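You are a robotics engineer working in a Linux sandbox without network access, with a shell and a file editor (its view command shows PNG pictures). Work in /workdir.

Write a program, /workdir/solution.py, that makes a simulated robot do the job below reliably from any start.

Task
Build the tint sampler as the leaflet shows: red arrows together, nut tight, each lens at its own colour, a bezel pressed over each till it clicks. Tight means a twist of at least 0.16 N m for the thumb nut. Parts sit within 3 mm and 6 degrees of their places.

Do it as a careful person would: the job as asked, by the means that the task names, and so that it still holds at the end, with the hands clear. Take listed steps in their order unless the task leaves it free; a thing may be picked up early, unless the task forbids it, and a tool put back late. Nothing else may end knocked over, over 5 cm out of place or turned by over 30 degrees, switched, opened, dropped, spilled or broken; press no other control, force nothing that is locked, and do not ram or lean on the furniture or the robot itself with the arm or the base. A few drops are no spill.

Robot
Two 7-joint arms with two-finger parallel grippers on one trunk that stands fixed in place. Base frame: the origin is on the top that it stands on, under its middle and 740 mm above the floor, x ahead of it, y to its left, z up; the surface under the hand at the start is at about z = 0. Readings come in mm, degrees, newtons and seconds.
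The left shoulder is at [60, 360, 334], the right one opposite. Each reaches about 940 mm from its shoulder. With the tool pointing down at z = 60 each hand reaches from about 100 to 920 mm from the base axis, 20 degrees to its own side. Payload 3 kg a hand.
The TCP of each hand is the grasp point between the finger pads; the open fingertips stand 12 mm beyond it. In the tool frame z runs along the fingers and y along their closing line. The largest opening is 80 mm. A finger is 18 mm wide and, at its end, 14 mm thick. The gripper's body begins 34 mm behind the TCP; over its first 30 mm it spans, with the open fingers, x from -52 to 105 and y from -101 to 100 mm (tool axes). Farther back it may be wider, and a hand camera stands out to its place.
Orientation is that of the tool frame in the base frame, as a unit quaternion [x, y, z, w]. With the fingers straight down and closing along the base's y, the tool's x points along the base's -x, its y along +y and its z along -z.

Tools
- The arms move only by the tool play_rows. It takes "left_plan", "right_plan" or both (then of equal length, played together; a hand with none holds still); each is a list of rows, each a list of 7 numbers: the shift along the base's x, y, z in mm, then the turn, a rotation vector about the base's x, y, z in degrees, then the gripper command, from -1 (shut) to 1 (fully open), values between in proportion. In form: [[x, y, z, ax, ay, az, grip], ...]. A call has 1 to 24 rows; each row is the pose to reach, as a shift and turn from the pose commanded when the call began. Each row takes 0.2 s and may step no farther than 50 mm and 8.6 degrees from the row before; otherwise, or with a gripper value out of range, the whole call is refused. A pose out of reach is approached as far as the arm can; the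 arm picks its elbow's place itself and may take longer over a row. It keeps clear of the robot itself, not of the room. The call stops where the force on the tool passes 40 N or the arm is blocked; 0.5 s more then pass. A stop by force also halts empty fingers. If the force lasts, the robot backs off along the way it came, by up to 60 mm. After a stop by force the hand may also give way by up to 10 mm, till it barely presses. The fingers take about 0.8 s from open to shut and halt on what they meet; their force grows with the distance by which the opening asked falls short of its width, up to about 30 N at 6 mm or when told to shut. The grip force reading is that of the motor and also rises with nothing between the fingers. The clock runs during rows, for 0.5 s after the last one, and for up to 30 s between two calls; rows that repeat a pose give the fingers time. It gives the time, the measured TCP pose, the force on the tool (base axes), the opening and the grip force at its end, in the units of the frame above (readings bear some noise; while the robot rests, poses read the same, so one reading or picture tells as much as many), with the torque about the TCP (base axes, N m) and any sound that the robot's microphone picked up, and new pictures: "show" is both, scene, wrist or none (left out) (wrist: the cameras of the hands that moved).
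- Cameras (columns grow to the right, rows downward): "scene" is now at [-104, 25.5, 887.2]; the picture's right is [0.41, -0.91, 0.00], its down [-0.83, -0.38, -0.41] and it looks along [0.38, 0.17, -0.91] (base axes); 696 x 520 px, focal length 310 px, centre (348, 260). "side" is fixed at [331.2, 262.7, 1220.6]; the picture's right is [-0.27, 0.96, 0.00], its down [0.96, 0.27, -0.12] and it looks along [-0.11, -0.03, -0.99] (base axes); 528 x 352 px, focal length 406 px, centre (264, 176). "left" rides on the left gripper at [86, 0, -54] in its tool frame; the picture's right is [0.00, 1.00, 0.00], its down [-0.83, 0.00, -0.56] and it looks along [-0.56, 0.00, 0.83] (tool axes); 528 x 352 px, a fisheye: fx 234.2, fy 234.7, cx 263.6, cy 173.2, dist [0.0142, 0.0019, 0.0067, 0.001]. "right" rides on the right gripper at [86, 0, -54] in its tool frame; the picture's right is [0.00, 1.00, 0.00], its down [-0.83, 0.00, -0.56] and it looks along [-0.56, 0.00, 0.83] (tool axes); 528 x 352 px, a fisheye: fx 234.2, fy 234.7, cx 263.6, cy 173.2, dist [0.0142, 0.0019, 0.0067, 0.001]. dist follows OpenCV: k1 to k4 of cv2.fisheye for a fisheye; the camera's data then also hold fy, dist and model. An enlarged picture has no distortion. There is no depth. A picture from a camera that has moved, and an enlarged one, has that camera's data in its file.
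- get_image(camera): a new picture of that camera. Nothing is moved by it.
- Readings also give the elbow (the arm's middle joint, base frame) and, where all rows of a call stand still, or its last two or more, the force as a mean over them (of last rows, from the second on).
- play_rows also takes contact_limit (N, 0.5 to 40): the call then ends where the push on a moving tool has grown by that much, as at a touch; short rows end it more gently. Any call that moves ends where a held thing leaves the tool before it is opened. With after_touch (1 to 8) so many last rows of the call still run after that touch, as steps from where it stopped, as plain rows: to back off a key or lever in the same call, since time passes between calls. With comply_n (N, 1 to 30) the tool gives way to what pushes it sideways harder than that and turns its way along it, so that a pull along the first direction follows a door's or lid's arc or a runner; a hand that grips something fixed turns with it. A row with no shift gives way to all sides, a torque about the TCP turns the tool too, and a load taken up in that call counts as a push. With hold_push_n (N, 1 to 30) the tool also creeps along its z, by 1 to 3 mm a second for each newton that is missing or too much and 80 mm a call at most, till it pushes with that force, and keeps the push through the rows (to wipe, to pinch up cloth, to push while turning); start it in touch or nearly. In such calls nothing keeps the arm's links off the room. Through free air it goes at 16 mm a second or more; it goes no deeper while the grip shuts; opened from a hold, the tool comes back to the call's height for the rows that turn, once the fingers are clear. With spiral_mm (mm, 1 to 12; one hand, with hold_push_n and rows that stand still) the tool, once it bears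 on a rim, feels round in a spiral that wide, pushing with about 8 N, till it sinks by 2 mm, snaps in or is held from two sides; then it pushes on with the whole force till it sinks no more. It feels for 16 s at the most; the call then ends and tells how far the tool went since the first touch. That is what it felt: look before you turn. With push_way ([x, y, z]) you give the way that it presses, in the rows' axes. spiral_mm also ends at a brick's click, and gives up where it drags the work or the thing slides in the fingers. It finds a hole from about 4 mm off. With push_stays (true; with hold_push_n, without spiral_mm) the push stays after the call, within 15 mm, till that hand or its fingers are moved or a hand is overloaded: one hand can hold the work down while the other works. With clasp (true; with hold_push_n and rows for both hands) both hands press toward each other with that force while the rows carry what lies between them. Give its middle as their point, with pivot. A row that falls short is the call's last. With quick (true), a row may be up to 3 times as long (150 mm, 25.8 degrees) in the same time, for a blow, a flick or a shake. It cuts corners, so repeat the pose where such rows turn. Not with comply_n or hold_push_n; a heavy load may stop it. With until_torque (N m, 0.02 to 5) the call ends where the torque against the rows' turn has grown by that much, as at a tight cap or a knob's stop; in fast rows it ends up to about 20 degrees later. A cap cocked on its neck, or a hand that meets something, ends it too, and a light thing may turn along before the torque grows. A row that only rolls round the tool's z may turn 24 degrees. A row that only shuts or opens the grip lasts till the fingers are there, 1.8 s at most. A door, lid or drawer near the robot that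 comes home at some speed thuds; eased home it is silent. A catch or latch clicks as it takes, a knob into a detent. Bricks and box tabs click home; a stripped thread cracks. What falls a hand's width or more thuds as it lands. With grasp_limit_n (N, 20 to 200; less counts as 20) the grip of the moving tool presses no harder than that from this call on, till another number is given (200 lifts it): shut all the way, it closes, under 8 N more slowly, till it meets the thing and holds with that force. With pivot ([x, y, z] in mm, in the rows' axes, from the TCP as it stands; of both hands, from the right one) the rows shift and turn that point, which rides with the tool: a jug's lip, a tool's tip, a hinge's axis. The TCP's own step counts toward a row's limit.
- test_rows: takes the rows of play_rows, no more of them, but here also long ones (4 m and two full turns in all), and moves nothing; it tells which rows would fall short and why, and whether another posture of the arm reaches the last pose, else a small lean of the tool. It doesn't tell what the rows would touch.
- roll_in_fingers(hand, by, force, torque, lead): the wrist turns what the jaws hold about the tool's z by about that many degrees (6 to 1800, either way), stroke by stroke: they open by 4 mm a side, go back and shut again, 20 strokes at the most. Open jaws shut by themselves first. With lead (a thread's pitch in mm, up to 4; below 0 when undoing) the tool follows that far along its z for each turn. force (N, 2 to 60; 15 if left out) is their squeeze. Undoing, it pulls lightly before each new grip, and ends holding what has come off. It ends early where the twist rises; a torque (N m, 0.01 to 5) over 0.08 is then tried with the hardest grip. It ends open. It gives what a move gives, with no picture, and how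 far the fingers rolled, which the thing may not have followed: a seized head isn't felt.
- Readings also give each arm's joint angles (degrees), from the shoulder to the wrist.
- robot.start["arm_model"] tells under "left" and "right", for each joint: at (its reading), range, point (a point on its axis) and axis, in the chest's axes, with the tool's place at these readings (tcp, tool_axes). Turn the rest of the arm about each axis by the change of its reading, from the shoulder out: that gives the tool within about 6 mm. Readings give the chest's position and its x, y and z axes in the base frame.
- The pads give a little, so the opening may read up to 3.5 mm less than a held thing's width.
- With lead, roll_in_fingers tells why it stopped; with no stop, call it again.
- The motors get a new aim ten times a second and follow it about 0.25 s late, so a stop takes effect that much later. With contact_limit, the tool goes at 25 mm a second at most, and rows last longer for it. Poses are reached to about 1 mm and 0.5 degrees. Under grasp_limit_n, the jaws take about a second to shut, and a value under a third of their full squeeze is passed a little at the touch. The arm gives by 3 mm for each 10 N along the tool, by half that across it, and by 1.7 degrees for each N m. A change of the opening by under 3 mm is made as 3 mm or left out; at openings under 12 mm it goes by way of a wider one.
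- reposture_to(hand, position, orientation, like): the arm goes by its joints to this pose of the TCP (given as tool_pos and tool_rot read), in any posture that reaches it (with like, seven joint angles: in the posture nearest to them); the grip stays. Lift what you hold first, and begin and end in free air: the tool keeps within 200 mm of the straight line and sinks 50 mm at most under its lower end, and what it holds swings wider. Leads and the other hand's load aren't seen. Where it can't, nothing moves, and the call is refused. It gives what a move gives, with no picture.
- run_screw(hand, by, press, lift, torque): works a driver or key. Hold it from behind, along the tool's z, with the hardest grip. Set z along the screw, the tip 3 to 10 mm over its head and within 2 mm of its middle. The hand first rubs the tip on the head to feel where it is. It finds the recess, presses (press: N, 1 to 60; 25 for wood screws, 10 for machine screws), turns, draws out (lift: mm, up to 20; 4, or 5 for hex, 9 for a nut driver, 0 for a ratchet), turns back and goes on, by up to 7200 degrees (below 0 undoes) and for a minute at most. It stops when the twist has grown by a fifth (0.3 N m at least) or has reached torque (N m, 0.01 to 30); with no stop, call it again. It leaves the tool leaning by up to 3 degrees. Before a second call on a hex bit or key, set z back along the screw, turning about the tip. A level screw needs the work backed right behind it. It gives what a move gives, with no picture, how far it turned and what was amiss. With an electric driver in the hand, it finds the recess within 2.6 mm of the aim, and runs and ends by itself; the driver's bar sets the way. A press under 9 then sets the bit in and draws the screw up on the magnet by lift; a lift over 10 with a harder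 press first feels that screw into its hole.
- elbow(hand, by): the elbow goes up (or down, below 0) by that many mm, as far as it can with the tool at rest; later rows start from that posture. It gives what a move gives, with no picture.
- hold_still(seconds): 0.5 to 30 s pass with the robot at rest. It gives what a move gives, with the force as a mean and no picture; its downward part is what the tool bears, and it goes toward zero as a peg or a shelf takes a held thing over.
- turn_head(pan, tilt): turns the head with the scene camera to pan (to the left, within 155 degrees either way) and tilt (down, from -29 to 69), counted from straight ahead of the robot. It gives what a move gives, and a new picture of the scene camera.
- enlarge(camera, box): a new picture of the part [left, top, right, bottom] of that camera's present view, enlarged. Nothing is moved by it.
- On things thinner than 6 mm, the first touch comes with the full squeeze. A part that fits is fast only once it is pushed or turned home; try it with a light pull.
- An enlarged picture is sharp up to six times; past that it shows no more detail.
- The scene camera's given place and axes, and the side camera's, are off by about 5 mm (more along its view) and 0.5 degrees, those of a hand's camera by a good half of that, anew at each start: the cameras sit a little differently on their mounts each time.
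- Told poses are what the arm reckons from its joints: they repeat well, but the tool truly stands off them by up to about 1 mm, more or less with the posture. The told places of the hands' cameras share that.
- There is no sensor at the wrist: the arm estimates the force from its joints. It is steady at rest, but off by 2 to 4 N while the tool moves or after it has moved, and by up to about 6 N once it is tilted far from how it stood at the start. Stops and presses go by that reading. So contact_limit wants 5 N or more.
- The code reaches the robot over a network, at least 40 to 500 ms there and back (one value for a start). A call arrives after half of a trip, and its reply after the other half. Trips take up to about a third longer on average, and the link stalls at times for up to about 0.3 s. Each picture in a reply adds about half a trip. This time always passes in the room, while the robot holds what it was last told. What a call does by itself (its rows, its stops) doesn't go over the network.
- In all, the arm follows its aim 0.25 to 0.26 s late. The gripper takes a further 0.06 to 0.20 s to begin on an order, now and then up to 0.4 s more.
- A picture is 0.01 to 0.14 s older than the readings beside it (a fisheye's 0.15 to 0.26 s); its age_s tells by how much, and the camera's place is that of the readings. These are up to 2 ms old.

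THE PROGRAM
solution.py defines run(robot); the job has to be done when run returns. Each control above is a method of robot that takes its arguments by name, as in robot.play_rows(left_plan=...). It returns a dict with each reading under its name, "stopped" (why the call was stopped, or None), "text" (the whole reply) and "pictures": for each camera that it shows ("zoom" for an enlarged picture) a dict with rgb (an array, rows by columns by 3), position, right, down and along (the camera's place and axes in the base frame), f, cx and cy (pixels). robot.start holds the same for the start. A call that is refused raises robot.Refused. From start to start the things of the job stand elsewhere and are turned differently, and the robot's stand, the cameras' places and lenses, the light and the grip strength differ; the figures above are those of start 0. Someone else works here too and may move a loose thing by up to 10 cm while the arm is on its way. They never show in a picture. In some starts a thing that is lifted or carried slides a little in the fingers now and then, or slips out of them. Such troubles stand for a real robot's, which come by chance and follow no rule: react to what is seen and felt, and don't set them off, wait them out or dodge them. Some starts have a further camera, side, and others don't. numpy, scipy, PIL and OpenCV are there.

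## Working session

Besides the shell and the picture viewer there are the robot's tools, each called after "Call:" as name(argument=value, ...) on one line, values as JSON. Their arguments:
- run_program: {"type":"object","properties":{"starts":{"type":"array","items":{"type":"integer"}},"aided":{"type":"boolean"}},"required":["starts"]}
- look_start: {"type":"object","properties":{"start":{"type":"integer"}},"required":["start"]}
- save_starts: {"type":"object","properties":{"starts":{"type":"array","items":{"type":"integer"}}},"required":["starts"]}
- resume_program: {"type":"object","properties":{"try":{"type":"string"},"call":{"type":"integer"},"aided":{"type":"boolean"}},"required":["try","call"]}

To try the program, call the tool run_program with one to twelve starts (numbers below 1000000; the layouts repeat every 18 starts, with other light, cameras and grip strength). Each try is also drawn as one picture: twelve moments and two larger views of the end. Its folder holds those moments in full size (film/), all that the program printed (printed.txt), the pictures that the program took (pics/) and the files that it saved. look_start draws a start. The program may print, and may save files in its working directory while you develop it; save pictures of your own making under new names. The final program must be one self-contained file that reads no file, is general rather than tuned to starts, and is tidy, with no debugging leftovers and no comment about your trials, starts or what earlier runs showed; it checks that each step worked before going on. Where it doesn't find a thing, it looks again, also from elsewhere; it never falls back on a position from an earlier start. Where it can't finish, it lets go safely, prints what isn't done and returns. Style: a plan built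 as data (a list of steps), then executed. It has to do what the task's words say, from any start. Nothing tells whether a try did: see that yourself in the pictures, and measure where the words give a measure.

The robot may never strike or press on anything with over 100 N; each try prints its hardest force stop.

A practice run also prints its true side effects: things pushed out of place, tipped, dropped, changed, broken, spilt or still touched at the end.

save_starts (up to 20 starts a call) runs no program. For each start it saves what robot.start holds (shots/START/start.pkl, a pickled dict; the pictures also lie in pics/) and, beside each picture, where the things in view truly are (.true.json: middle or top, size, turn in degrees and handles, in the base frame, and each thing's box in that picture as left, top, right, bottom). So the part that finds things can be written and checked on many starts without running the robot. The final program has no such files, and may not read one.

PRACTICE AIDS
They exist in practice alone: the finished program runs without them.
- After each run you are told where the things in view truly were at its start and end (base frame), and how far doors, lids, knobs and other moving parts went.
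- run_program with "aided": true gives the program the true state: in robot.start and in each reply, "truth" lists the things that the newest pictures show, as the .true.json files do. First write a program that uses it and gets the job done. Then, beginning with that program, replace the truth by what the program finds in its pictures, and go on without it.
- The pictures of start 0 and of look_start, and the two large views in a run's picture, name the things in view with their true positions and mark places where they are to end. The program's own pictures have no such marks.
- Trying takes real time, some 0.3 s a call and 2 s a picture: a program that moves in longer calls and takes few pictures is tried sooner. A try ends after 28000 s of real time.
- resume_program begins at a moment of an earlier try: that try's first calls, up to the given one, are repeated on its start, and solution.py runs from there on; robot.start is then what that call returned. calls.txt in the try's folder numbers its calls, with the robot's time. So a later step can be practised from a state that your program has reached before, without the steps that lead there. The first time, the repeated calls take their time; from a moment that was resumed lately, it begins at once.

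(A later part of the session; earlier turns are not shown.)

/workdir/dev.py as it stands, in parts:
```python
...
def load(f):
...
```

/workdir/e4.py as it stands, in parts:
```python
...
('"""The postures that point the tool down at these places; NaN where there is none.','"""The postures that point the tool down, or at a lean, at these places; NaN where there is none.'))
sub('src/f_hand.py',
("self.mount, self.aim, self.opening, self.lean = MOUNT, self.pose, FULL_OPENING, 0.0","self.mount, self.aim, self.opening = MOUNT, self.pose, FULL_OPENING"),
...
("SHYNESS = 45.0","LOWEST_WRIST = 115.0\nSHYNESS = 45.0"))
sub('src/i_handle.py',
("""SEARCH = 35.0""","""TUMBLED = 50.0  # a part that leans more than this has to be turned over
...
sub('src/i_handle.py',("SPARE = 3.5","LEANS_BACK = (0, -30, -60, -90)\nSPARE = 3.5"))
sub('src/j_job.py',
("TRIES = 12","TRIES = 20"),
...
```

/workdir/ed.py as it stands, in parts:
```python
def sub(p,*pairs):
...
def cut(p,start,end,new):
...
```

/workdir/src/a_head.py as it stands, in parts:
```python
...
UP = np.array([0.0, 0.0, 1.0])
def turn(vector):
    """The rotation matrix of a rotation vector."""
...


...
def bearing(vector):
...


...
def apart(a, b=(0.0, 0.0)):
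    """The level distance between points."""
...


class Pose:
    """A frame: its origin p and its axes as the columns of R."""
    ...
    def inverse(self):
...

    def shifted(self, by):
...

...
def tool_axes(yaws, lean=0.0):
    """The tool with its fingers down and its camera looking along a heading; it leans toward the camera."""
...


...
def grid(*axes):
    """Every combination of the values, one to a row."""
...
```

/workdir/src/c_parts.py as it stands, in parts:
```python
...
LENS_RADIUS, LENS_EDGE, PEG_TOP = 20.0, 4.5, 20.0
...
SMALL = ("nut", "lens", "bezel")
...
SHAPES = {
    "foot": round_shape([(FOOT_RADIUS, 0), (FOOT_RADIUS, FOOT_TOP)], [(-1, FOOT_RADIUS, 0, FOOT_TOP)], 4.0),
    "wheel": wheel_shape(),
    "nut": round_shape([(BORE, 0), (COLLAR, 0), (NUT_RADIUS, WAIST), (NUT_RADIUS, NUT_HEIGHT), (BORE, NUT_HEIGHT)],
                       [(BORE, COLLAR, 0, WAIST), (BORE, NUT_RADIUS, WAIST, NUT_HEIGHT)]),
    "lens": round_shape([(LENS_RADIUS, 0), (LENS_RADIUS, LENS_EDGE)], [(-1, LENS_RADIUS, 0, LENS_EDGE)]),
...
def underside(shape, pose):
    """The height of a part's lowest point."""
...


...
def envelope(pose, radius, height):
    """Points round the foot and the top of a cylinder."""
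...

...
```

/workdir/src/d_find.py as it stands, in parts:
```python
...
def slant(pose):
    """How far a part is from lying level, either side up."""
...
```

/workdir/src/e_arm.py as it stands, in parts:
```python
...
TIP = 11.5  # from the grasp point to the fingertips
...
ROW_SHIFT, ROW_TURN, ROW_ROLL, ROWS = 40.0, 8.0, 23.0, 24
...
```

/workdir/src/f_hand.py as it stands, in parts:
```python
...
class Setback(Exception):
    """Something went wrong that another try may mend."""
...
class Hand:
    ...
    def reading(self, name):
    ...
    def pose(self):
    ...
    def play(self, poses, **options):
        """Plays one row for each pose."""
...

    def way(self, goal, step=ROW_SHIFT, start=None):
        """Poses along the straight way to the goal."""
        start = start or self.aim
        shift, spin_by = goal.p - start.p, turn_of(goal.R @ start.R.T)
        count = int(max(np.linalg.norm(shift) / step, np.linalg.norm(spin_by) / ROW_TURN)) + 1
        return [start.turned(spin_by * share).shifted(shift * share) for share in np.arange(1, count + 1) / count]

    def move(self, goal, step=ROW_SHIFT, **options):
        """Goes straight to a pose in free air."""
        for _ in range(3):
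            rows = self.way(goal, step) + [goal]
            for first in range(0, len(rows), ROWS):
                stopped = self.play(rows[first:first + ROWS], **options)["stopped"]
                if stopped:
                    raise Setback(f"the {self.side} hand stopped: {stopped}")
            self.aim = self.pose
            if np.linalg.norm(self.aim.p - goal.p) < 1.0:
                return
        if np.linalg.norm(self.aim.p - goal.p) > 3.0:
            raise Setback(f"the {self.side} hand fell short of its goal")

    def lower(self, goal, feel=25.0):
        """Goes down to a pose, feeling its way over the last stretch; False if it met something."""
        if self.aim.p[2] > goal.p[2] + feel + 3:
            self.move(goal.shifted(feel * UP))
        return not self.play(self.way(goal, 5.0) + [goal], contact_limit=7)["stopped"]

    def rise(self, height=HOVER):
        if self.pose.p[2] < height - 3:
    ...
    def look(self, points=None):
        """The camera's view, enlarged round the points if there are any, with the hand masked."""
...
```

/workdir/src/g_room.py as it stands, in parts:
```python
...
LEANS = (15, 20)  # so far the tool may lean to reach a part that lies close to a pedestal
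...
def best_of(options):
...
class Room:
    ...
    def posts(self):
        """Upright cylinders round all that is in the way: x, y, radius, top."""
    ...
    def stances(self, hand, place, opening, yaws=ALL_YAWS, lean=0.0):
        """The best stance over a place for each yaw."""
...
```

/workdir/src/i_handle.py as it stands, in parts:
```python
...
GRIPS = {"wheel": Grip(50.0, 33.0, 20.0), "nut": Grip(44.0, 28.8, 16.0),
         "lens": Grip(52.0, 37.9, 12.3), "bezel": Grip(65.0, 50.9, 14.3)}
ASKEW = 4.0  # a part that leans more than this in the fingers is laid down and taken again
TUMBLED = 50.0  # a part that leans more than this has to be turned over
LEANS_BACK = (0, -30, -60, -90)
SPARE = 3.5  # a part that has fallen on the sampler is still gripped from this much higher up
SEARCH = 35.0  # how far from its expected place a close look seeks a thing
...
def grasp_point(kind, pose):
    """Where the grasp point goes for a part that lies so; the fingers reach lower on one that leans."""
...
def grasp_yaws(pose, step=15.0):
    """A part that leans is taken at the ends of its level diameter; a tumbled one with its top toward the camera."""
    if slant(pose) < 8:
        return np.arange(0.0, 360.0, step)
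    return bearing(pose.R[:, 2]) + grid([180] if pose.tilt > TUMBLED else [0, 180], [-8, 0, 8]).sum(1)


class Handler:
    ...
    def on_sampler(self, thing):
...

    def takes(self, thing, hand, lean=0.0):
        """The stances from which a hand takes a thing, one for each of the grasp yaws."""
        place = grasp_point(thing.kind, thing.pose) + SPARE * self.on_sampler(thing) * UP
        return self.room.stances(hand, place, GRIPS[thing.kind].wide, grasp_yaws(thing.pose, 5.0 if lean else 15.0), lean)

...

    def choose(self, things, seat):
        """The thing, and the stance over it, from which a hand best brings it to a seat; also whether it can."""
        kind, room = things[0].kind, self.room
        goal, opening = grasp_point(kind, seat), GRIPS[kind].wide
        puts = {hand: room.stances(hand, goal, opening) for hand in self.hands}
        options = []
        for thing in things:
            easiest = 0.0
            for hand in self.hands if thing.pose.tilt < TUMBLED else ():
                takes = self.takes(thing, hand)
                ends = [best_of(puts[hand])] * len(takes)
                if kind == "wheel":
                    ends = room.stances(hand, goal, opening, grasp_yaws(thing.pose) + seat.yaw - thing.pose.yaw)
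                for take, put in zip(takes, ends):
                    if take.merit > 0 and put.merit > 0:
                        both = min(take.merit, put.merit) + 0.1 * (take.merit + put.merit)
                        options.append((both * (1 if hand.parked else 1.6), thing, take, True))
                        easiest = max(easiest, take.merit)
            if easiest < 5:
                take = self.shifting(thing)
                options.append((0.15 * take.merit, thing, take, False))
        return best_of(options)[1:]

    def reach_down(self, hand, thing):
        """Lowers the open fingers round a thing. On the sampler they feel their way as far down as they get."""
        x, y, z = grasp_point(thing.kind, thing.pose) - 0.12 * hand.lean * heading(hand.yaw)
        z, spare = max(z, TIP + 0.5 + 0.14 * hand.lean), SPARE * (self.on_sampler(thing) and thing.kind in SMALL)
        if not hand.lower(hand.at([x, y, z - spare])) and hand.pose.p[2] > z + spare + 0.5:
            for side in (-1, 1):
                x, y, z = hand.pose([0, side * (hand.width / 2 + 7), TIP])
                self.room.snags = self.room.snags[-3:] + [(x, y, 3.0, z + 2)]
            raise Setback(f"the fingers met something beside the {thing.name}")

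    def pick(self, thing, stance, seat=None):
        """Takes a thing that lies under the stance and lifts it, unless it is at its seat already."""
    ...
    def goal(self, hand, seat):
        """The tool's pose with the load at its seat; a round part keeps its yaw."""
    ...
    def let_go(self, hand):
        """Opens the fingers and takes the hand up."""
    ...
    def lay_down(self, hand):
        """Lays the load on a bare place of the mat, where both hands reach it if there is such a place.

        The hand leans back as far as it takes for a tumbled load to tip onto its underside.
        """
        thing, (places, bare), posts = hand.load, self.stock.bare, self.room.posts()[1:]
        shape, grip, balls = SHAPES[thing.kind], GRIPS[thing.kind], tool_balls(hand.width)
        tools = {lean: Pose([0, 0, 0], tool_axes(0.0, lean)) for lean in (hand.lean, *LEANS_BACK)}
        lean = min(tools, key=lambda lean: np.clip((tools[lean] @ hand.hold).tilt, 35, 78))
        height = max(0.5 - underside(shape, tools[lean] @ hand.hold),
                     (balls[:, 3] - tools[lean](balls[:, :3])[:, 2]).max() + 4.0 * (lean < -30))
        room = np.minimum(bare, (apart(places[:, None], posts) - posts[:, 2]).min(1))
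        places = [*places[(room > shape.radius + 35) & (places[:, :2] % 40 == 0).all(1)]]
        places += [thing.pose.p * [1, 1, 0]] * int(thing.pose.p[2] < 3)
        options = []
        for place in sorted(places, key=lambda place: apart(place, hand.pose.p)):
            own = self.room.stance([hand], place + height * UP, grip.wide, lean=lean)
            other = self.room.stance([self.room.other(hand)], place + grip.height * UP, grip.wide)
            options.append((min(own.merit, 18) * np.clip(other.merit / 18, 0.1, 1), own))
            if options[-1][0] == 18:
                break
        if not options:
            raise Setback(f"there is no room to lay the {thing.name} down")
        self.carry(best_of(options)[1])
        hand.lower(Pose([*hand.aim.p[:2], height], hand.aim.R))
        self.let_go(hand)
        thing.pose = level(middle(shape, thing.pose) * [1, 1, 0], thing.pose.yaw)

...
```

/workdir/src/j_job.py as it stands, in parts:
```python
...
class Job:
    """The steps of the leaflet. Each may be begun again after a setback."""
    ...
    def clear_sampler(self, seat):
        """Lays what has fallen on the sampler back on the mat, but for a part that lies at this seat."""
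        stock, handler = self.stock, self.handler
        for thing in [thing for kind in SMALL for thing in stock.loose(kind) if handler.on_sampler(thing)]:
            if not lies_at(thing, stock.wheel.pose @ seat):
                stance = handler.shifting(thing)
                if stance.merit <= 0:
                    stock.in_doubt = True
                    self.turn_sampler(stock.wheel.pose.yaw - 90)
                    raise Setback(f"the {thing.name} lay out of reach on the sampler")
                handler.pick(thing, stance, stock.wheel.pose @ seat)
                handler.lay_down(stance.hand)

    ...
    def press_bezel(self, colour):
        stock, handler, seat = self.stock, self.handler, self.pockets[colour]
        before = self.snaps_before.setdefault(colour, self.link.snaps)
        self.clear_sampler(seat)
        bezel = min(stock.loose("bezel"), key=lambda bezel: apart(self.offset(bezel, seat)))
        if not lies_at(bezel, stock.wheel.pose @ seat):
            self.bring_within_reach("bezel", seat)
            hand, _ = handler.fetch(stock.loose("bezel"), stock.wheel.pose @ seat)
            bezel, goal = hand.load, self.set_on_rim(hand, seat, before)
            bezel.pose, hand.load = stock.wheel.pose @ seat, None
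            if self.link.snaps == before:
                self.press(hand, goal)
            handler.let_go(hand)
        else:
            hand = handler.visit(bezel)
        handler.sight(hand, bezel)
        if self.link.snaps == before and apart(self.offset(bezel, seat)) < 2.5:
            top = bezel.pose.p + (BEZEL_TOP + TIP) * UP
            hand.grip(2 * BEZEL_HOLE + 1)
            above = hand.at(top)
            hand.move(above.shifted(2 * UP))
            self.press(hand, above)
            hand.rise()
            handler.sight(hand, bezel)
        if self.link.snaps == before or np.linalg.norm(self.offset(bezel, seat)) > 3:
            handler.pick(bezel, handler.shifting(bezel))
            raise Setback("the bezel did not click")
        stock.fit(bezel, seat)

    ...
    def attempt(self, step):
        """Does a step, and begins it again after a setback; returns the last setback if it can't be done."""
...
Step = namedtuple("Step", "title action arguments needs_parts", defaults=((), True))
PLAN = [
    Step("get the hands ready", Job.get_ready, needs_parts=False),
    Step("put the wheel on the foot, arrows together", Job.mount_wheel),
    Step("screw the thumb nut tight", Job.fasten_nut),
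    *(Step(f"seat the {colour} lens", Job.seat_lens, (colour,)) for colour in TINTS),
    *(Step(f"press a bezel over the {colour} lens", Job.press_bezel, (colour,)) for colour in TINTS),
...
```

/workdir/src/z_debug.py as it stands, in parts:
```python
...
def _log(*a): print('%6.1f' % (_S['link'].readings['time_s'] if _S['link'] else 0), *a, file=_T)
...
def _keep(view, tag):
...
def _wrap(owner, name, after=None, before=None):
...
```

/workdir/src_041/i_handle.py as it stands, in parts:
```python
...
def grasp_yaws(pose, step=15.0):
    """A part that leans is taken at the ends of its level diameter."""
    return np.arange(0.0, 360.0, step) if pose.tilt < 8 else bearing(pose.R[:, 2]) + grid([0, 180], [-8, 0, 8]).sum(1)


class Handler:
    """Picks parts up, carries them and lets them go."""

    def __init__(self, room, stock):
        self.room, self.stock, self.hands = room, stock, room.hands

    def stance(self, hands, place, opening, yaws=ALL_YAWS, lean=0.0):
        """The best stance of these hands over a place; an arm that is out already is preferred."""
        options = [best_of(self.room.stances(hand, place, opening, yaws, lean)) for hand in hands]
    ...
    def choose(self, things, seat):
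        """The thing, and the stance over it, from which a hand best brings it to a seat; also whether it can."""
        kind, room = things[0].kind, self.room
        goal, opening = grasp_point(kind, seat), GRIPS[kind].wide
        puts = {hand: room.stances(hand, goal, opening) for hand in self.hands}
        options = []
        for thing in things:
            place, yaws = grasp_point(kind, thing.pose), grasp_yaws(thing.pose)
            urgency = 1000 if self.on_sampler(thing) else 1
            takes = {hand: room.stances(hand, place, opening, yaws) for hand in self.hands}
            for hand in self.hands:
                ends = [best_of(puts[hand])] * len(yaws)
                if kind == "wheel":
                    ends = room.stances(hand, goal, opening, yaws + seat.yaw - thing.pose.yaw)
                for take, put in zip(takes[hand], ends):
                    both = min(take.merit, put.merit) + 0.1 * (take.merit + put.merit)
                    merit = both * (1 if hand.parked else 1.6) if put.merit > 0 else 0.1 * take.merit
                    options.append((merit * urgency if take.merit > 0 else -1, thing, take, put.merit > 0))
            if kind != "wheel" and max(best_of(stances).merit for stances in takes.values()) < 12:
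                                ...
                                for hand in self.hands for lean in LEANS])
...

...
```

View /workdir/v/a.png

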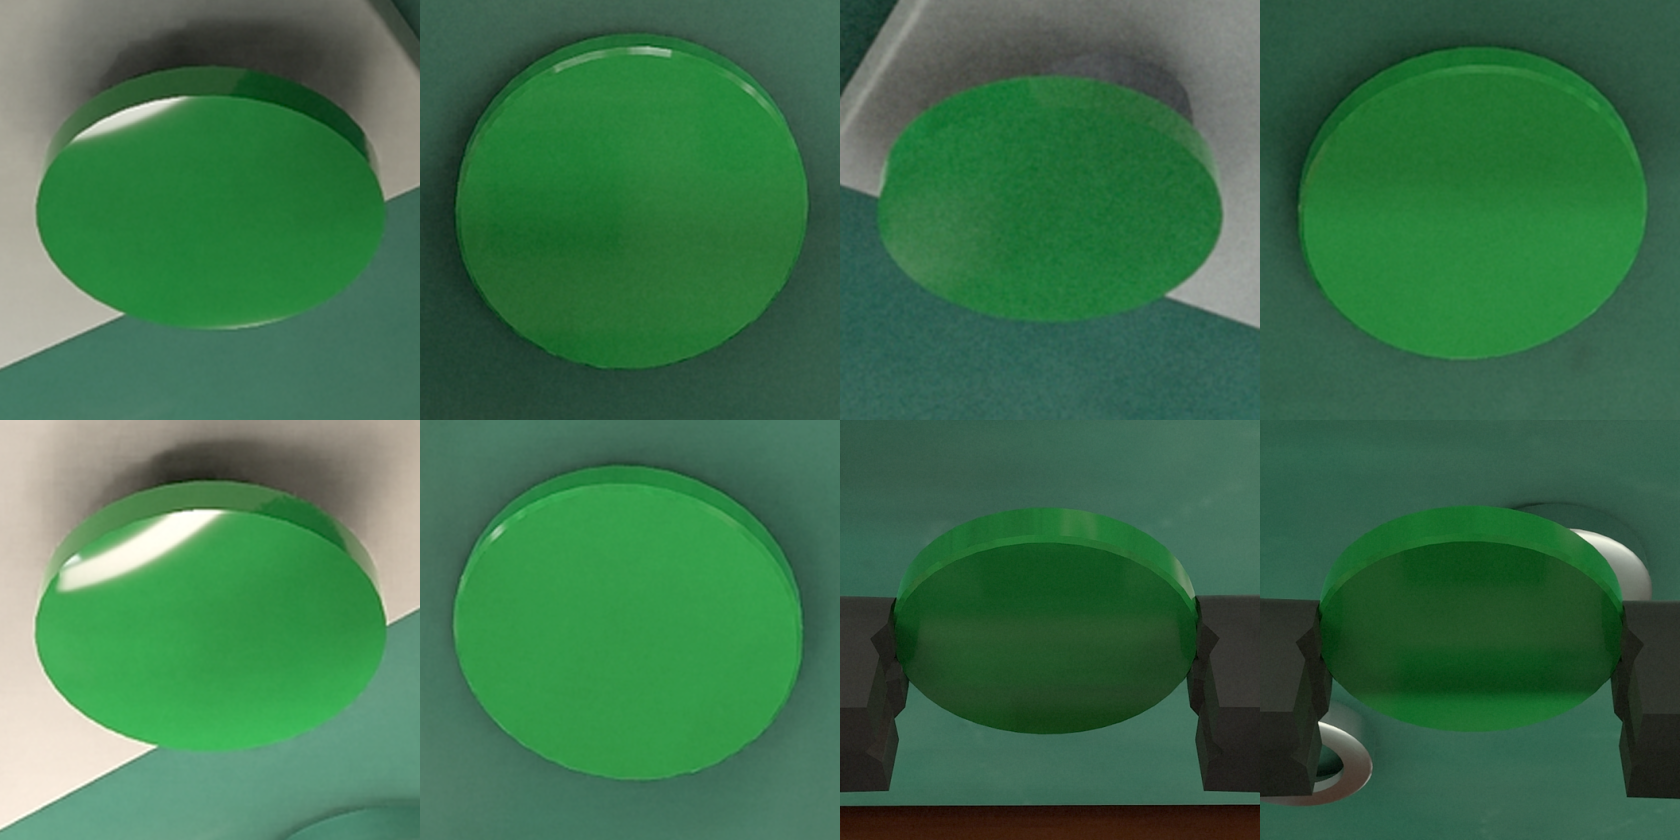

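```bash
cd /workdir && cat > e5.py <<'E'
from ed import *
sub('src/f_hand.py',
('''    def lower(self, goal, feel=25.0):
        """Goes down to a pose, feeling its way over the last stretch; False if it met something."""
        if self.aim.p[2] > goal.p[2] + feel + 3:
            self.move(goal.shifted(feel * UP))
        return not self.play(self.way(goal, 5.0) + [goal], contact_limit=7)["stopped"]
''','''    def lower(self, goal, feel=25.0):
        """Goes down to a pose, feeling its way over the last stretch; False if it met something."""
        feel += 20.0 * bool(self.lean)
        if self.aim.p[2] > goal.p[2] + feel + 3:
            self.move(goal.shifted(feel * UP))
        return not self.follow(self.way(goal, 2.5) + [goal], contact_limit=7)
'''),
('''            rows = self.way(goal, step) + [goal]
            for first in range(0, len(rows), ROWS):
                stopped = self.play(rows[first:first + ROWS], **options)["stopped"]
                if stopped:
                    raise Setback(f"the {self.side} hand stopped: {stopped}")
''','''            stopped = self.follow(self.way(goal) + [goal], **options)
            if stopped:
                raise Setback(f"the {self.side} hand stopped: {stopped}")
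'''),
("    def move(self, goal, step=ROW_SHIFT, **options):","    def move(self, goal, **options):"),
('''    def way(self, goal, step=ROW_SHIFT, start=None):
        """Poses along the straight way to the goal."""
        start = start or self.aim
''','''    def follow(self, poses, **options):
        """Plays any number of poses, and returns why it was stopped, if it was."""
        stops = (self.play(poses[first:first + ROWS], **options)["stopped"] for first in range(0, len(poses), ROWS))
        return next(filter(None, stops), None)

    def way(self, goal, step=ROW_SHIFT):
        """Poses along the straight way to the goal."""
        start = self.aim
'''))
sub('src/i_handle.py',
("LEANS_BACK = (0, -30, -60, -90)\n","""# For each lean with which a part may be let go, how low the grasp point can get over the table.
LOWEST = {0: TIP + 0.5, 15: TIP + 2.8, 20: TIP + 3.5, -30: TIP + 4.5, -60: 25.0, -90: 57.0}
"""),
('''    """A part that leans is taken at the ends of its level diameter; a tumbled one with its top toward the camera."""
    if slant(pose) < 8:
        return np.arange(0.0, 360.0, step)
    return bearing(pose.R[:, 2]) + grid([180] if pose.tilt > TUMBLED else [0, 180], [-8, 0, 8]).sum(1)
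''','''    """A part that leans is taken at the ends of its level diameter."""
    if slant(pose) < 8:
        return np.arange(0.0, 360.0, step)
    return bearing(pose.R[:, 2]) + grid([0, 180], [-8, 0, 8]).sum(1)


def release(hold, lean):
    """The lean with which to let go of a part, so that it lies or tips right side up, and whether it will."""
    tilts = {option: (Pose([0, 0, 0], tool_axes(0.0, option)) @ hold).tilt for option in (lean, *LOWEST)}
    best = min(tilts, key=lambda option: np.clip(tilts[option], 35, TIPS_BACK))
    return best, tilts[best] < TIPS_BACK
'''),
("TUMBLED = 50.0  # a part that leans more than this has to be turned over\n","TUMBLED = 50.0  # a part that leans more than this has to be turned over\nTIPS_BACK = 74.0  # let go with less lean than this, a part tips onto its underside\n"),
("z, spare = max(z, TIP + 0.5 + 0.14 * hand.lean),","z, spare = max(z, LOWEST[hand.lean]),"))
cut('src/i_handle.py',"    def takes(","    def choose(",'''    def takes(self, thing, hand, yaws, lean=0.0):
        """The stances from which a hand takes a thing at these yaws."""
        place = grasp_point(thing.kind, thing.pose) + SPARE * self.on_sampler(thing) * UP
        return self.room.stances(hand, place, GRIPS[thing.kind].wide, yaws, lean)

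    def shifting(self, thing, pose):
        """The best stance for taking a thing that lies so, only to lay it down again right side up."""
        options = []
        for lean in (0, *LEANS) if thing.kind in SMALL else (0,):
            yaws = grasp_yaws(pose, 5.0 if lean else 15.0)
            rights = [release(Pose([0, 0, 0], axes).inverse() @ pose, lean)[1] for axes in tool_axes(yaws, lean)]
            weights = np.where(rights, 1.0, 0.03) * (0.3 if lean else 1.0)
            options += [(weight * take.merit, take) for hand in self.hands
                        for weight, take in zip(weights, self.takes(thing, hand, yaws, lean))]
        return best_of(options)[1]

''')
sub('src/i_handle.py',
("""            easiest = 0.0
""","""            easiest, yaws = 0.0, grasp_yaws(thing.pose)
"""),
("takes = self.takes(thing, hand)\n","takes = self.takes(thing, hand, yaws)\n"),
("grasp_yaws(thing.pose) + seat.yaw - thing.pose.yaw)","yaws + seat.yaw - thing.pose.yaw)"),
("take = self.shifting(thing)\n","take = self.shifting(thing, thing.pose)\n"))
cut('src/i_handle.py',"        thing, (places, bare), posts = hand.load","        places += [thing.pose.p",'''        thing, (places, bare), posts = hand.load, self.stock.bare, self.room.posts()[1:]
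        shape, grip, (lean, _) = SHAPES[thing.kind], GRIPS[thing.kind], release(hand.hold, hand.lean)
        height = max(0.5 - underside(shape, Pose([0, 0, 0], tool_axes(0.0, lean)) @ hand.hold), LOWEST[lean])
        room = np.minimum(bare, (apart(places[:, None], posts) - posts[:, 2]).min(1))
        room[(places[:, :2] % 40).any(1)] = 0
        places = [*places[room > max(shape.radius + 35, min(130, 0.75 * room.max()) * (lean < 0))]]
''')
sub('src/i_handle.py',("* int(thing.pose.p[2] < 3)","* int(thing.pose.p[2] < 3 and lean >= 0)"))
sub('src/j_job.py',("stance = handler.shifting(thing)","stance = handler.shifting(thing, thing.pose)"),("handler.shifting(bezel)","handler.shifting(bezel, bezel.pose)"))
E
python e5.py && grep -n "\.way(\|\.move(" src/*.py | grep -v "def " | cut -c1-150; cat > x8.py <<'E'


# ---- practice: lens pictures either side up
_wrap(Handler,'let_go',before=lambda s,h: h.load and _log('  letgo',h.load.name,'tcp',h.pose.p.round(1),'lean',h.lean,'tilt %.0f'%(h.pose@h.hold).tilt,'F',h.reading('wrist_force')))
FLIP=Pose(LENS_EDGE*UP,turn([180,0,0]))
def flip(job,thing):
    H=job.handler; st=H.shifting(thing,thing.pose@FLIP); H.pick(thing,st); st.hand.hold=st.hand.hold@FLIP; H.lay_down(st.hand)
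def shot(job,thing,tag,keep=False):
    H=job.handler; st=H.shifting(thing,thing.pose); H.pick(thing,st); h=st.hand; P=h.pose@h.hold
    name=_keep(h.look(envelope(P,22,6)),tag); _pk.dump((P.p,P.R,thing.colour,h.lean),open('p'+name[1:]+'.pkl','wb'))
    if keep:
        h.lower(h.aim.shifted((thing.pose.p[2]+0.3-P.p[2])*UP)); H.let_go(h)
def run(robot):
    job=Job(robot); job.attempt(PLAN[0]); job.attempt(Step('survey',lambda j:None)); st=job.stock
    for thing in st.lenses.values():
        job.attempt(Step('up',shot,(thing,'up',True))); job.attempt(Step('flip',flip,(thing,))); job.attempt(Step('down',shot,(thing,'down',True)))
    job.attempt(PLAN[-1])
TRIES=4
E
python build.py x8.py
```

```text
src/f_hand.py:116:            stopped = self.follow(self.way(goal) + [goal], **options)
src/f_hand.py:129:            self.move(goal.shifted(feel * UP))
src/f_hand.py:130:        return not self.follow(self.way(goal, 2.5) + [goal], contact_limit=7)
src/f_hand.py:134:            self.move(Pose([*self.pose.p[:2], height], self.pose.R))
src/i_handle.py:146:            hand.move(hand.aim.shifted(10 * UP), contact_limit=9)
src/i_handle.py:202:        hand.move(self.goal(hand, wheel.pose @ seat).shifted(height * UP))
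src/j_job.py:25:            hand.move(hand.pose.shifted(unit(reach) * min(440 - apart(reach), 0)))
src/j_job.py:46:            hand.move(goal.shifted((HOVER - goal.p[2]) * UP))
src/j_job.py:142:            if not hand.play(hand.way(low.shifted(10 * UP), 2.0))["stopped"]:
src/j_job.py:145:            hand.play(hand.way(Pose(low.p, hand.aim.R), 1.5))
src/j_job.py:232:            stopped = hand.play(hand.way(pose.shifted(-depth * UP), 1.5))["stopped"]
src/j_job.py:268:            hand.move(above.shifted(2 * UP))
1962 lines
```

Call:
run_program(starts=[1030,1031,1032,1033])

```text
start 1030: the program ran to its end; ended at 679 s after 354 calls; force stops 0; side effects: none; picture: runs/045_start1030/film.png
truly, at the start (base frame, mm): sampler foot middle [340.0, 180.0, 29.0], turned -90.0 degrees; lens wheel middle [263.0, 585.0, 12.0], turned -98.0 degrees; tinted lens disc middle [300.0, -85.0, 23.0], turned -90.0 degrees; tinted lens disc middle [227.0, -153.0, 23.0], turned -80.0 degrees; tinted lens disc middle [303.0, -230.0, 23.0], turned -97.0 degrees; tinted lens disc middle [236.0, -10.0, 23.0], turned -85.0 degrees; tinted lens disc middle [230.0, -225.0, 23.0], turned -90.0 degrees; tinted lens disc middle [305.0, -154.0, 23.0], turned -97.0 degrees; tinted lens disc middle [234.0, -91.0, 23.0], turned -92.0 degrees; tinted lens disc middle [296.0, -8.0, 23.0], turned -85.0 degrees; thumb nut middle [333.0, 392.0, 8.0], turned 131.0 degrees; bezel ring middle [355.0, -367.0, 5.0], turned 36.0 degrees; bezel ring middle [112.0, 82.0, 5.0], turned -117.0 degrees; bezel ring middle [658.0, -192.0, 5.0], turned -105.0 degrees; bezel ring middle [381.0, -235.0, 5.0], turned -115.0 degrees; bezel ring middle [394.0, -1.0, 5.0], turned 47.0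 degrees
truly, at the end (base frame, mm):

start 1031: the program ran to its end; ended at 692 s after 363 calls; force stops 0; side effects: none; picture: runs/045_start1031/film.png
truly, at the start (base frame, mm): sampler foot middle [362.0, 161.0, 29.0], turned -93.0 degrees; lens wheel middle [317.0, 513.0, 12.0], turned -170.0 degrees; tinted lens disc middle [294.0, -83.0, 23.0], turned -96.0 degrees; tinted lens disc middle [231.0, -158.0, 23.0], turned -95.0 degrees; tinted lens disc middle [296.0, -220.0, 23.0], turned -89.0 degrees; tinted lens disc middle [230.0, -15.0, 23.0], turned -90.0 degrees; tinted lens disc middle [225.0, -229.0, 23.0], turned -90.0 degrees; tinted lens disc middle [300.0, -155.0, 23.0], turned -90.0 degrees; tinted lens disc middle [230.0, -85.0, 23.0], turned -90.0 degrees; tinted lens disc middle [296.0, -18.0, 23.0], turned -89.0 degrees; thumb nut middle [415.0, 344.0, 8.0], turned -40.0 degrees; bezel ring middle [123.0, -99.0, 5.0], turned -69.0 degrees; bezel ring middle [116.0, 167.0, 5.0], turned -168.0 degrees; bezel ring middle [370.0, -44.0, 5.0], turned -175.0 degrees; bezel ring middle [577.0, -223.0, 5.0], turned -63.0 degrees; bezel ring middle [450.0, -38.0, 5.0], turned 171.0 degrees
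truly, at the end (base frame, mm):

start 1032: the program ran to its end; ended at 1450 s after 630 calls; force stops 0; side effects: none; picture: runs/045_start1032/film.png
truly, at the start (base frame, mm): sampler foot middle [340.0, 180.0, 29.0], turned -90.0 degrees; lens wheel middle [342.0, 540.0, 12.0], turned 104.0 degrees; tinted lens disc middle [307.0, -87.0, 23.0], turned -86.0 degrees; tinted lens disc middle [231.0, -148.0, 23.0], turned -94.0 degrees; tinted lens disc middle [300.0, -225.0, 23.0], turned -90.0 degrees; tinted lens disc middle [231.0, -17.0, 23.0], turned -96.0 degrees; tinted lens disc middle [231.0, -226.0, 23.0], turned -94.0 degrees; tinted lens disc middle [294.0, -152.0, 23.0], turned -89.0 degrees; tinted lens disc middle [230.0, -85.0, 23.0], turned -90.0 degrees; tinted lens disc middle [295.0, -18.0, 23.0], turned -98.0 degrees; thumb nut middle [518.0, 291.0, 8.0], turned 105.0 degrees; bezel ring middle [541.0, -62.0, 5.0], turned -129.0 degrees; bezel ring middle [386.0, -87.0, 5.0], turned -90.0 degrees; bezel ring middle [457.0, -246.0, 5.0], turned -69.0 degrees; bezel ring middle [347.0, -302.0, 5.0], turned -107.0 degrees; bezel ring middle [427.0, -1.0, 5.0], turned 142.0 degrees
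truly, at the end (base frame, mm): 
flip: reposture_to was refused: it found no way there; nothing moved
flip: there is no clear route for the right arm
flip: there is no clear route for the right arm
flip: reposture_to was refused: it found no way there; nothing moved
down: there is no clear route for the right arm
down: reposture_to was refused: it found no way there; nothing moved
down: there is no clear route for the right arm
down: there is no clear route for the right arm
flip: there is no clear route for the right arm
flip: the pink lens is not where it was
flip: there is no clear route for the left arm
flip: there is no clear route for the left arm
down: there is no clear route for the left arm
down: there is no clear route for the left arm
down: there is no clear route for the left arm
down: there is no clear route for the left arm
down: there is no clear route for the left arm
down: there is no clear route for the left arm

start 1033: the program ran to its end; ended at 1530 s after 663 calls; force stops 0; side effects: none; picture: runs/045_start1033/film.png
truly, at the start (base frame, mm): sampler foot middle [393.0, 170.0, 29.0], turned 90.0 degrees; lens wheel middle [273.0, 563.0, 12.0], turned 17.0 degrees; tinted lens disc middle [295.0, -79.0, 23.0], turned -89.0 degrees; tinted lens disc middle [238.0, -149.0, 23.0], turned -86.0 degrees; tinted lens disc middle [300.0, -225.0, 23.0], turned -90.0 degrees; tinted lens disc middle [234.0, -10.0, 23.0], turned -95.0 degrees; tinted lens disc middle [234.0, -226.0, 23.0], turned -105.0 degrees; tinted lens disc middle [306.0, -152.0, 23.0], turned -92.0 degrees; tinted lens disc middle [223.0, -86.0, 23.0], turned -89.0 degrees; tinted lens disc middle [305.0, -14.0, 23.0], turned -88.0 degrees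; thumb nut middle [489.0, 484.0, 8.0], turned 23.0 degrees; bezel ring middle [375.0, 0.0, 5.0], turned -90.0 degrees; bezel ring middle [195.0, 184.0, 5.0], turned 103.0 degrees; bezel ring middle [412.0, -90.0, 5.0], turned 119.0 degrees; bezel ring middle [94.0, -165.0, 5.0], turned 93.0 degrees; bezel ring middle [629.0, -211.0, 5.0], turned -156.0 degrees
truly, at the end (base frame, mm): 
flip: the left arm did not reach its posture: stopped (left hand): the held thing left the tool; the commanded pose is now the measured one
flip: reposture_to was refused: it found no way there; nothing moved
flip: there is no clear route for the right arm
flip: reposture_to was refused: it found no way there; nothing moved
down: there is no clear route for the right arm
down: there is no clear route for the right arm
down: reposture_to was refused: it found no way there; nothing moved
down: there is no clear route for the right arm
up: there is no clear route for the right arm
up: there is no clear route for the right arm
up: the right arm did not reach its posture: stopped (right hand): the held thing left the tool; the commanded pose is now the measured one
down: the purple lens is not where it was
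down: the purple lens is not where it was
```

```bash
cd /workdir; for s in 1032 1033; do echo "--- $s"; grep -n "" runs/045_start$s/trace.txt | grep -B9 -A3 -m1 "SETBACK there is no clear" | cut -d: -f2- | sed 's/  */ /g; s/reposture_to was refused: it found//' | cut -c1-150;  grep "LEG\|no clear" runs/045_start$s/trace.txt | sed 's/\.0//g; s/  */ /g'| cut -c1-130 | awk 'NR>1 && NR<24'; done
```

```text
--- 1032
 63.6 tint [(0.0, 'yellow'), (0.127, 'orange')]
 76.7 REFUSED  no way there; nothing moved call 43
 79.5 REFUSED  no way there; nothing moved call 44
 81.4 REFUSED  no way there; nothing moved call 45
 81.4 REFUSED  no way there; nothing moved call 45
 81.4 LEG right [72.0, 51.0, 2.0, 86.0, 16.0, 109.0, -5.0] [73.0, 61.0, 1.0, 73.0, 18.0, 123.0, 5.0] yellow lens
 81.4 LEG right [72.0, 51.0, 2.0, 86.0, 16.0, 109.0, -5.0] [74.0, 71.0, -0.0, 59.0, 21.0, 138.0, 16.0] yellow lens
 81.4 LEG right [72.0, 31.0, 2.0, 113.0, 10.0, 80.0, -28.0] [74.0, 71.0, -0.0, 59.0, 21.0, 138.0, 16.0] yellow lens
 81.4 LEG right [72.0, -10.0, 1.0, 167.0, 1.0, 22.0, -72.0] [74.0, 71.0, -0.0, 59.0, 21.0, 138.0, 16.0] yellow lens
 81.4 SETBACK there is no clear route for the right arm call 45
 81.4 SETBACK there is no clear route for the right arm call 45
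 91.2 REFUSED  no way there; nothing moved call 47
 93.5 REFUSED  no way there; nothing moved call 48
 81.4 LEG right [72, 51, 2, 86, 16, 109, -5] [74, 71, -0, 59, 21, 138, 16] yellow lens
 81.4 LEG right [72, 31, 2, 113, 10, 80, -28] [74, 71, -0, 59, 21, 138, 16] yellow lens
 81.4 LEG right [72, -10, 1, 167, 1, 22, -72] [74, 71, -0, 59, 21, 138, 16] yellow lens
 81.4 SETBACK there is no clear route for the right arm call 45
 81.4 SETBACK there is no clear route for the right arm call 45
 95.3 LEG right [31, 75, 61, 82, -23, 113, 46] [38, 80, 56, 71, -15, 124, 46] yellow lens
 95.3 LEG right [31, 75, 61, 82, -23, 113, 46] [45, 85, 52, 60, -8, 135, 46] yellow lens
 95.3 LEG right [19, 62, 66, 104, -34, 91, 44] [45, 85, 52, 60, -8, 135, 46] yellow lens
 95.3 LEG right [-9, 44, 85, 147, -65, 50, 45] [45, 85, 52, 60, -8, 135, 46] yellow lens
 95.3 SETBACK there is no clear route for the right arm call 49
 107.7 LEG right [63, 65, 11, 70, 13, 125, 18] [74, 71, -0, 59, 21, 138, 16] yellow lens
 107.7 LEG right [54, 59, 20, 81, 6, 112, 20] [74, 71, -0, 59, 21, 138, 16] yellow lens
 107.7 LEG right [35, 46, 40, 104, -9, 86, 23] [74, 71, -0, 59, 21, 138, 16] yellow lens
 107.7 LEG right [-6, 21, 81, 150, -41, 33, 30] [74, 71, -0, 59, 21, 138, 16] yellow lens
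 109.1 SETBACK there is no clear route for the right arm call 55
 109.1 SETBACK there is no clear route for the right arm call 55
 419.4 SETBACK there is no clear route for the right arm call 208
 686.2 SETBACK there is no clear route for the left arm call 303
 764.1 SETBACK there is no clear route for the left arm call 332
 764.1 SETBACK there is no clear route for the left arm call 332
 764.1 SETBACK there is no clear route for the left arm call 332
 764.1 SETBACK there is no clear route for the left arm call 332
--- 1033
 558.7 ! call 252 play_rows stopped in row 19 (right hand): the force on the tool changed by as much as was asked; the commanded pose now lies on the 
 566.3 REFUSED  no way there; nothing moved call 256
 568.7 REFUSED  no way there; nothing moved call 257
 570.5 REFUSED  no way there; nothing moved call 258
 570.5 REFUSED  no way there; nothing moved call 258
 570.5 LEG right [70.0, 54.0, 3.0, 82.0, 15.0, 110.0, 5.0] [72.0, 63.0, 2.0, 71.0, 18.0, 124.0, 10.0] grey lens
 570.5 LEG right [70.0, 54.0, 3.0, 82.0, 15.0, 110.0, 5.0] [74.0, 71.0, -0.0, 59.0, 21.0, 138.0, 16.0] grey lens
 570.5 LEG right [69.0, 36.0, 2.0, 106.0, 11.0, 82.0, -9.0] [74.0, 71.0, -0.0, 59.0, 21.0, 138.0, 16.0] grey lens
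 570.5 LEG right [62.0, 2.0, 6.0, 153.0, -1.0, 25.0, -33.0] [74.0, 71.0, -0.0, 59.0, 21.0, 138.0, 16.0] grey lens
 572.2 SETBACK there is no clear route for the right arm call 259
 572.2 REFUSED  no way there; nothing moved call 259
 572.2 REFUSED  no way there; nothing moved call 259
 576.5 REFUSED  no way there; nothing moved call 260
 570.5 LEG right [70, 54, 3, 82, 15, 110, 5] [72, 63, 2, 71, 18, 124, 10] grey lens
 570.5 LEG right [70, 54, 3, 82, 15, 110, 5] [74, 71, -0, 59, 21, 138, 16] grey lens
 570.5 LEG right [69, 36, 2, 106, 11, 82, -9] [74, 71, -0, 59, 21, 138, 16] grey lens
 570.5 LEG right [62, 2, 6, 153, -1, 25, -33] [74, 71, -0, 59, 21, 138, 16] grey lens
 572.2 SETBACK there is no clear route for the right arm call 259
 576.5 LEG right [64, 61, 15, 77, 9, 117, 15] [60, 65, 21, 74, 6, 120, 20] grey lens
 576.5 LEG right [64, 61, 15, 77, 9, 117, 15] [57, 69, 28, 72, 3, 123, 26] grey lens
 576.5 LEG right [70, 52, 4, 83, 15, 110, 5] [57, 69, 28, 72, 3, 123, 26] grey lens
 576.5 LEG right [70, 52, 4, 83, 15, 110, 5] [45, 85, 52, 60, -8, 135, 46] grey lens
 578.1 SETBACK there is no clear route for the right arm call 261
 578.1 SETBACK there is no clear route for the right arm call 261
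 583.3 LEG right [63, 60, 15, 76, 10, 120, 16] [66, 62, 11, 74, 13, 123, 16] grey lens
 583.3 LEG right [63, 58, 15, 78, 10, 118, 15] [66, 62, 11, 74, 13, 123, 16] grey lens
 583.3 LEG right [63, 58, 15, 78, 10, 118, 15] [69, 65, 8, 69, 16, 128, 16] grey lens
 583.3 LEG right [63, 58, 15, 78, 10, 118, 15] [74, 71, -0, 59, 21, 138, 16] grey lens
 583.3 SETBACK there is no clear route for the right arm call 262
 583.3 SETBACK there is no clear route for the right arm call 262
 583.3 SETBACK there is no clear route for the right arm call 262
 591.1 LEG right [63, 60, 15, 76, 10, 120, 16] [11, -9, -0, 151, -0, 38, 9] grey lens
```

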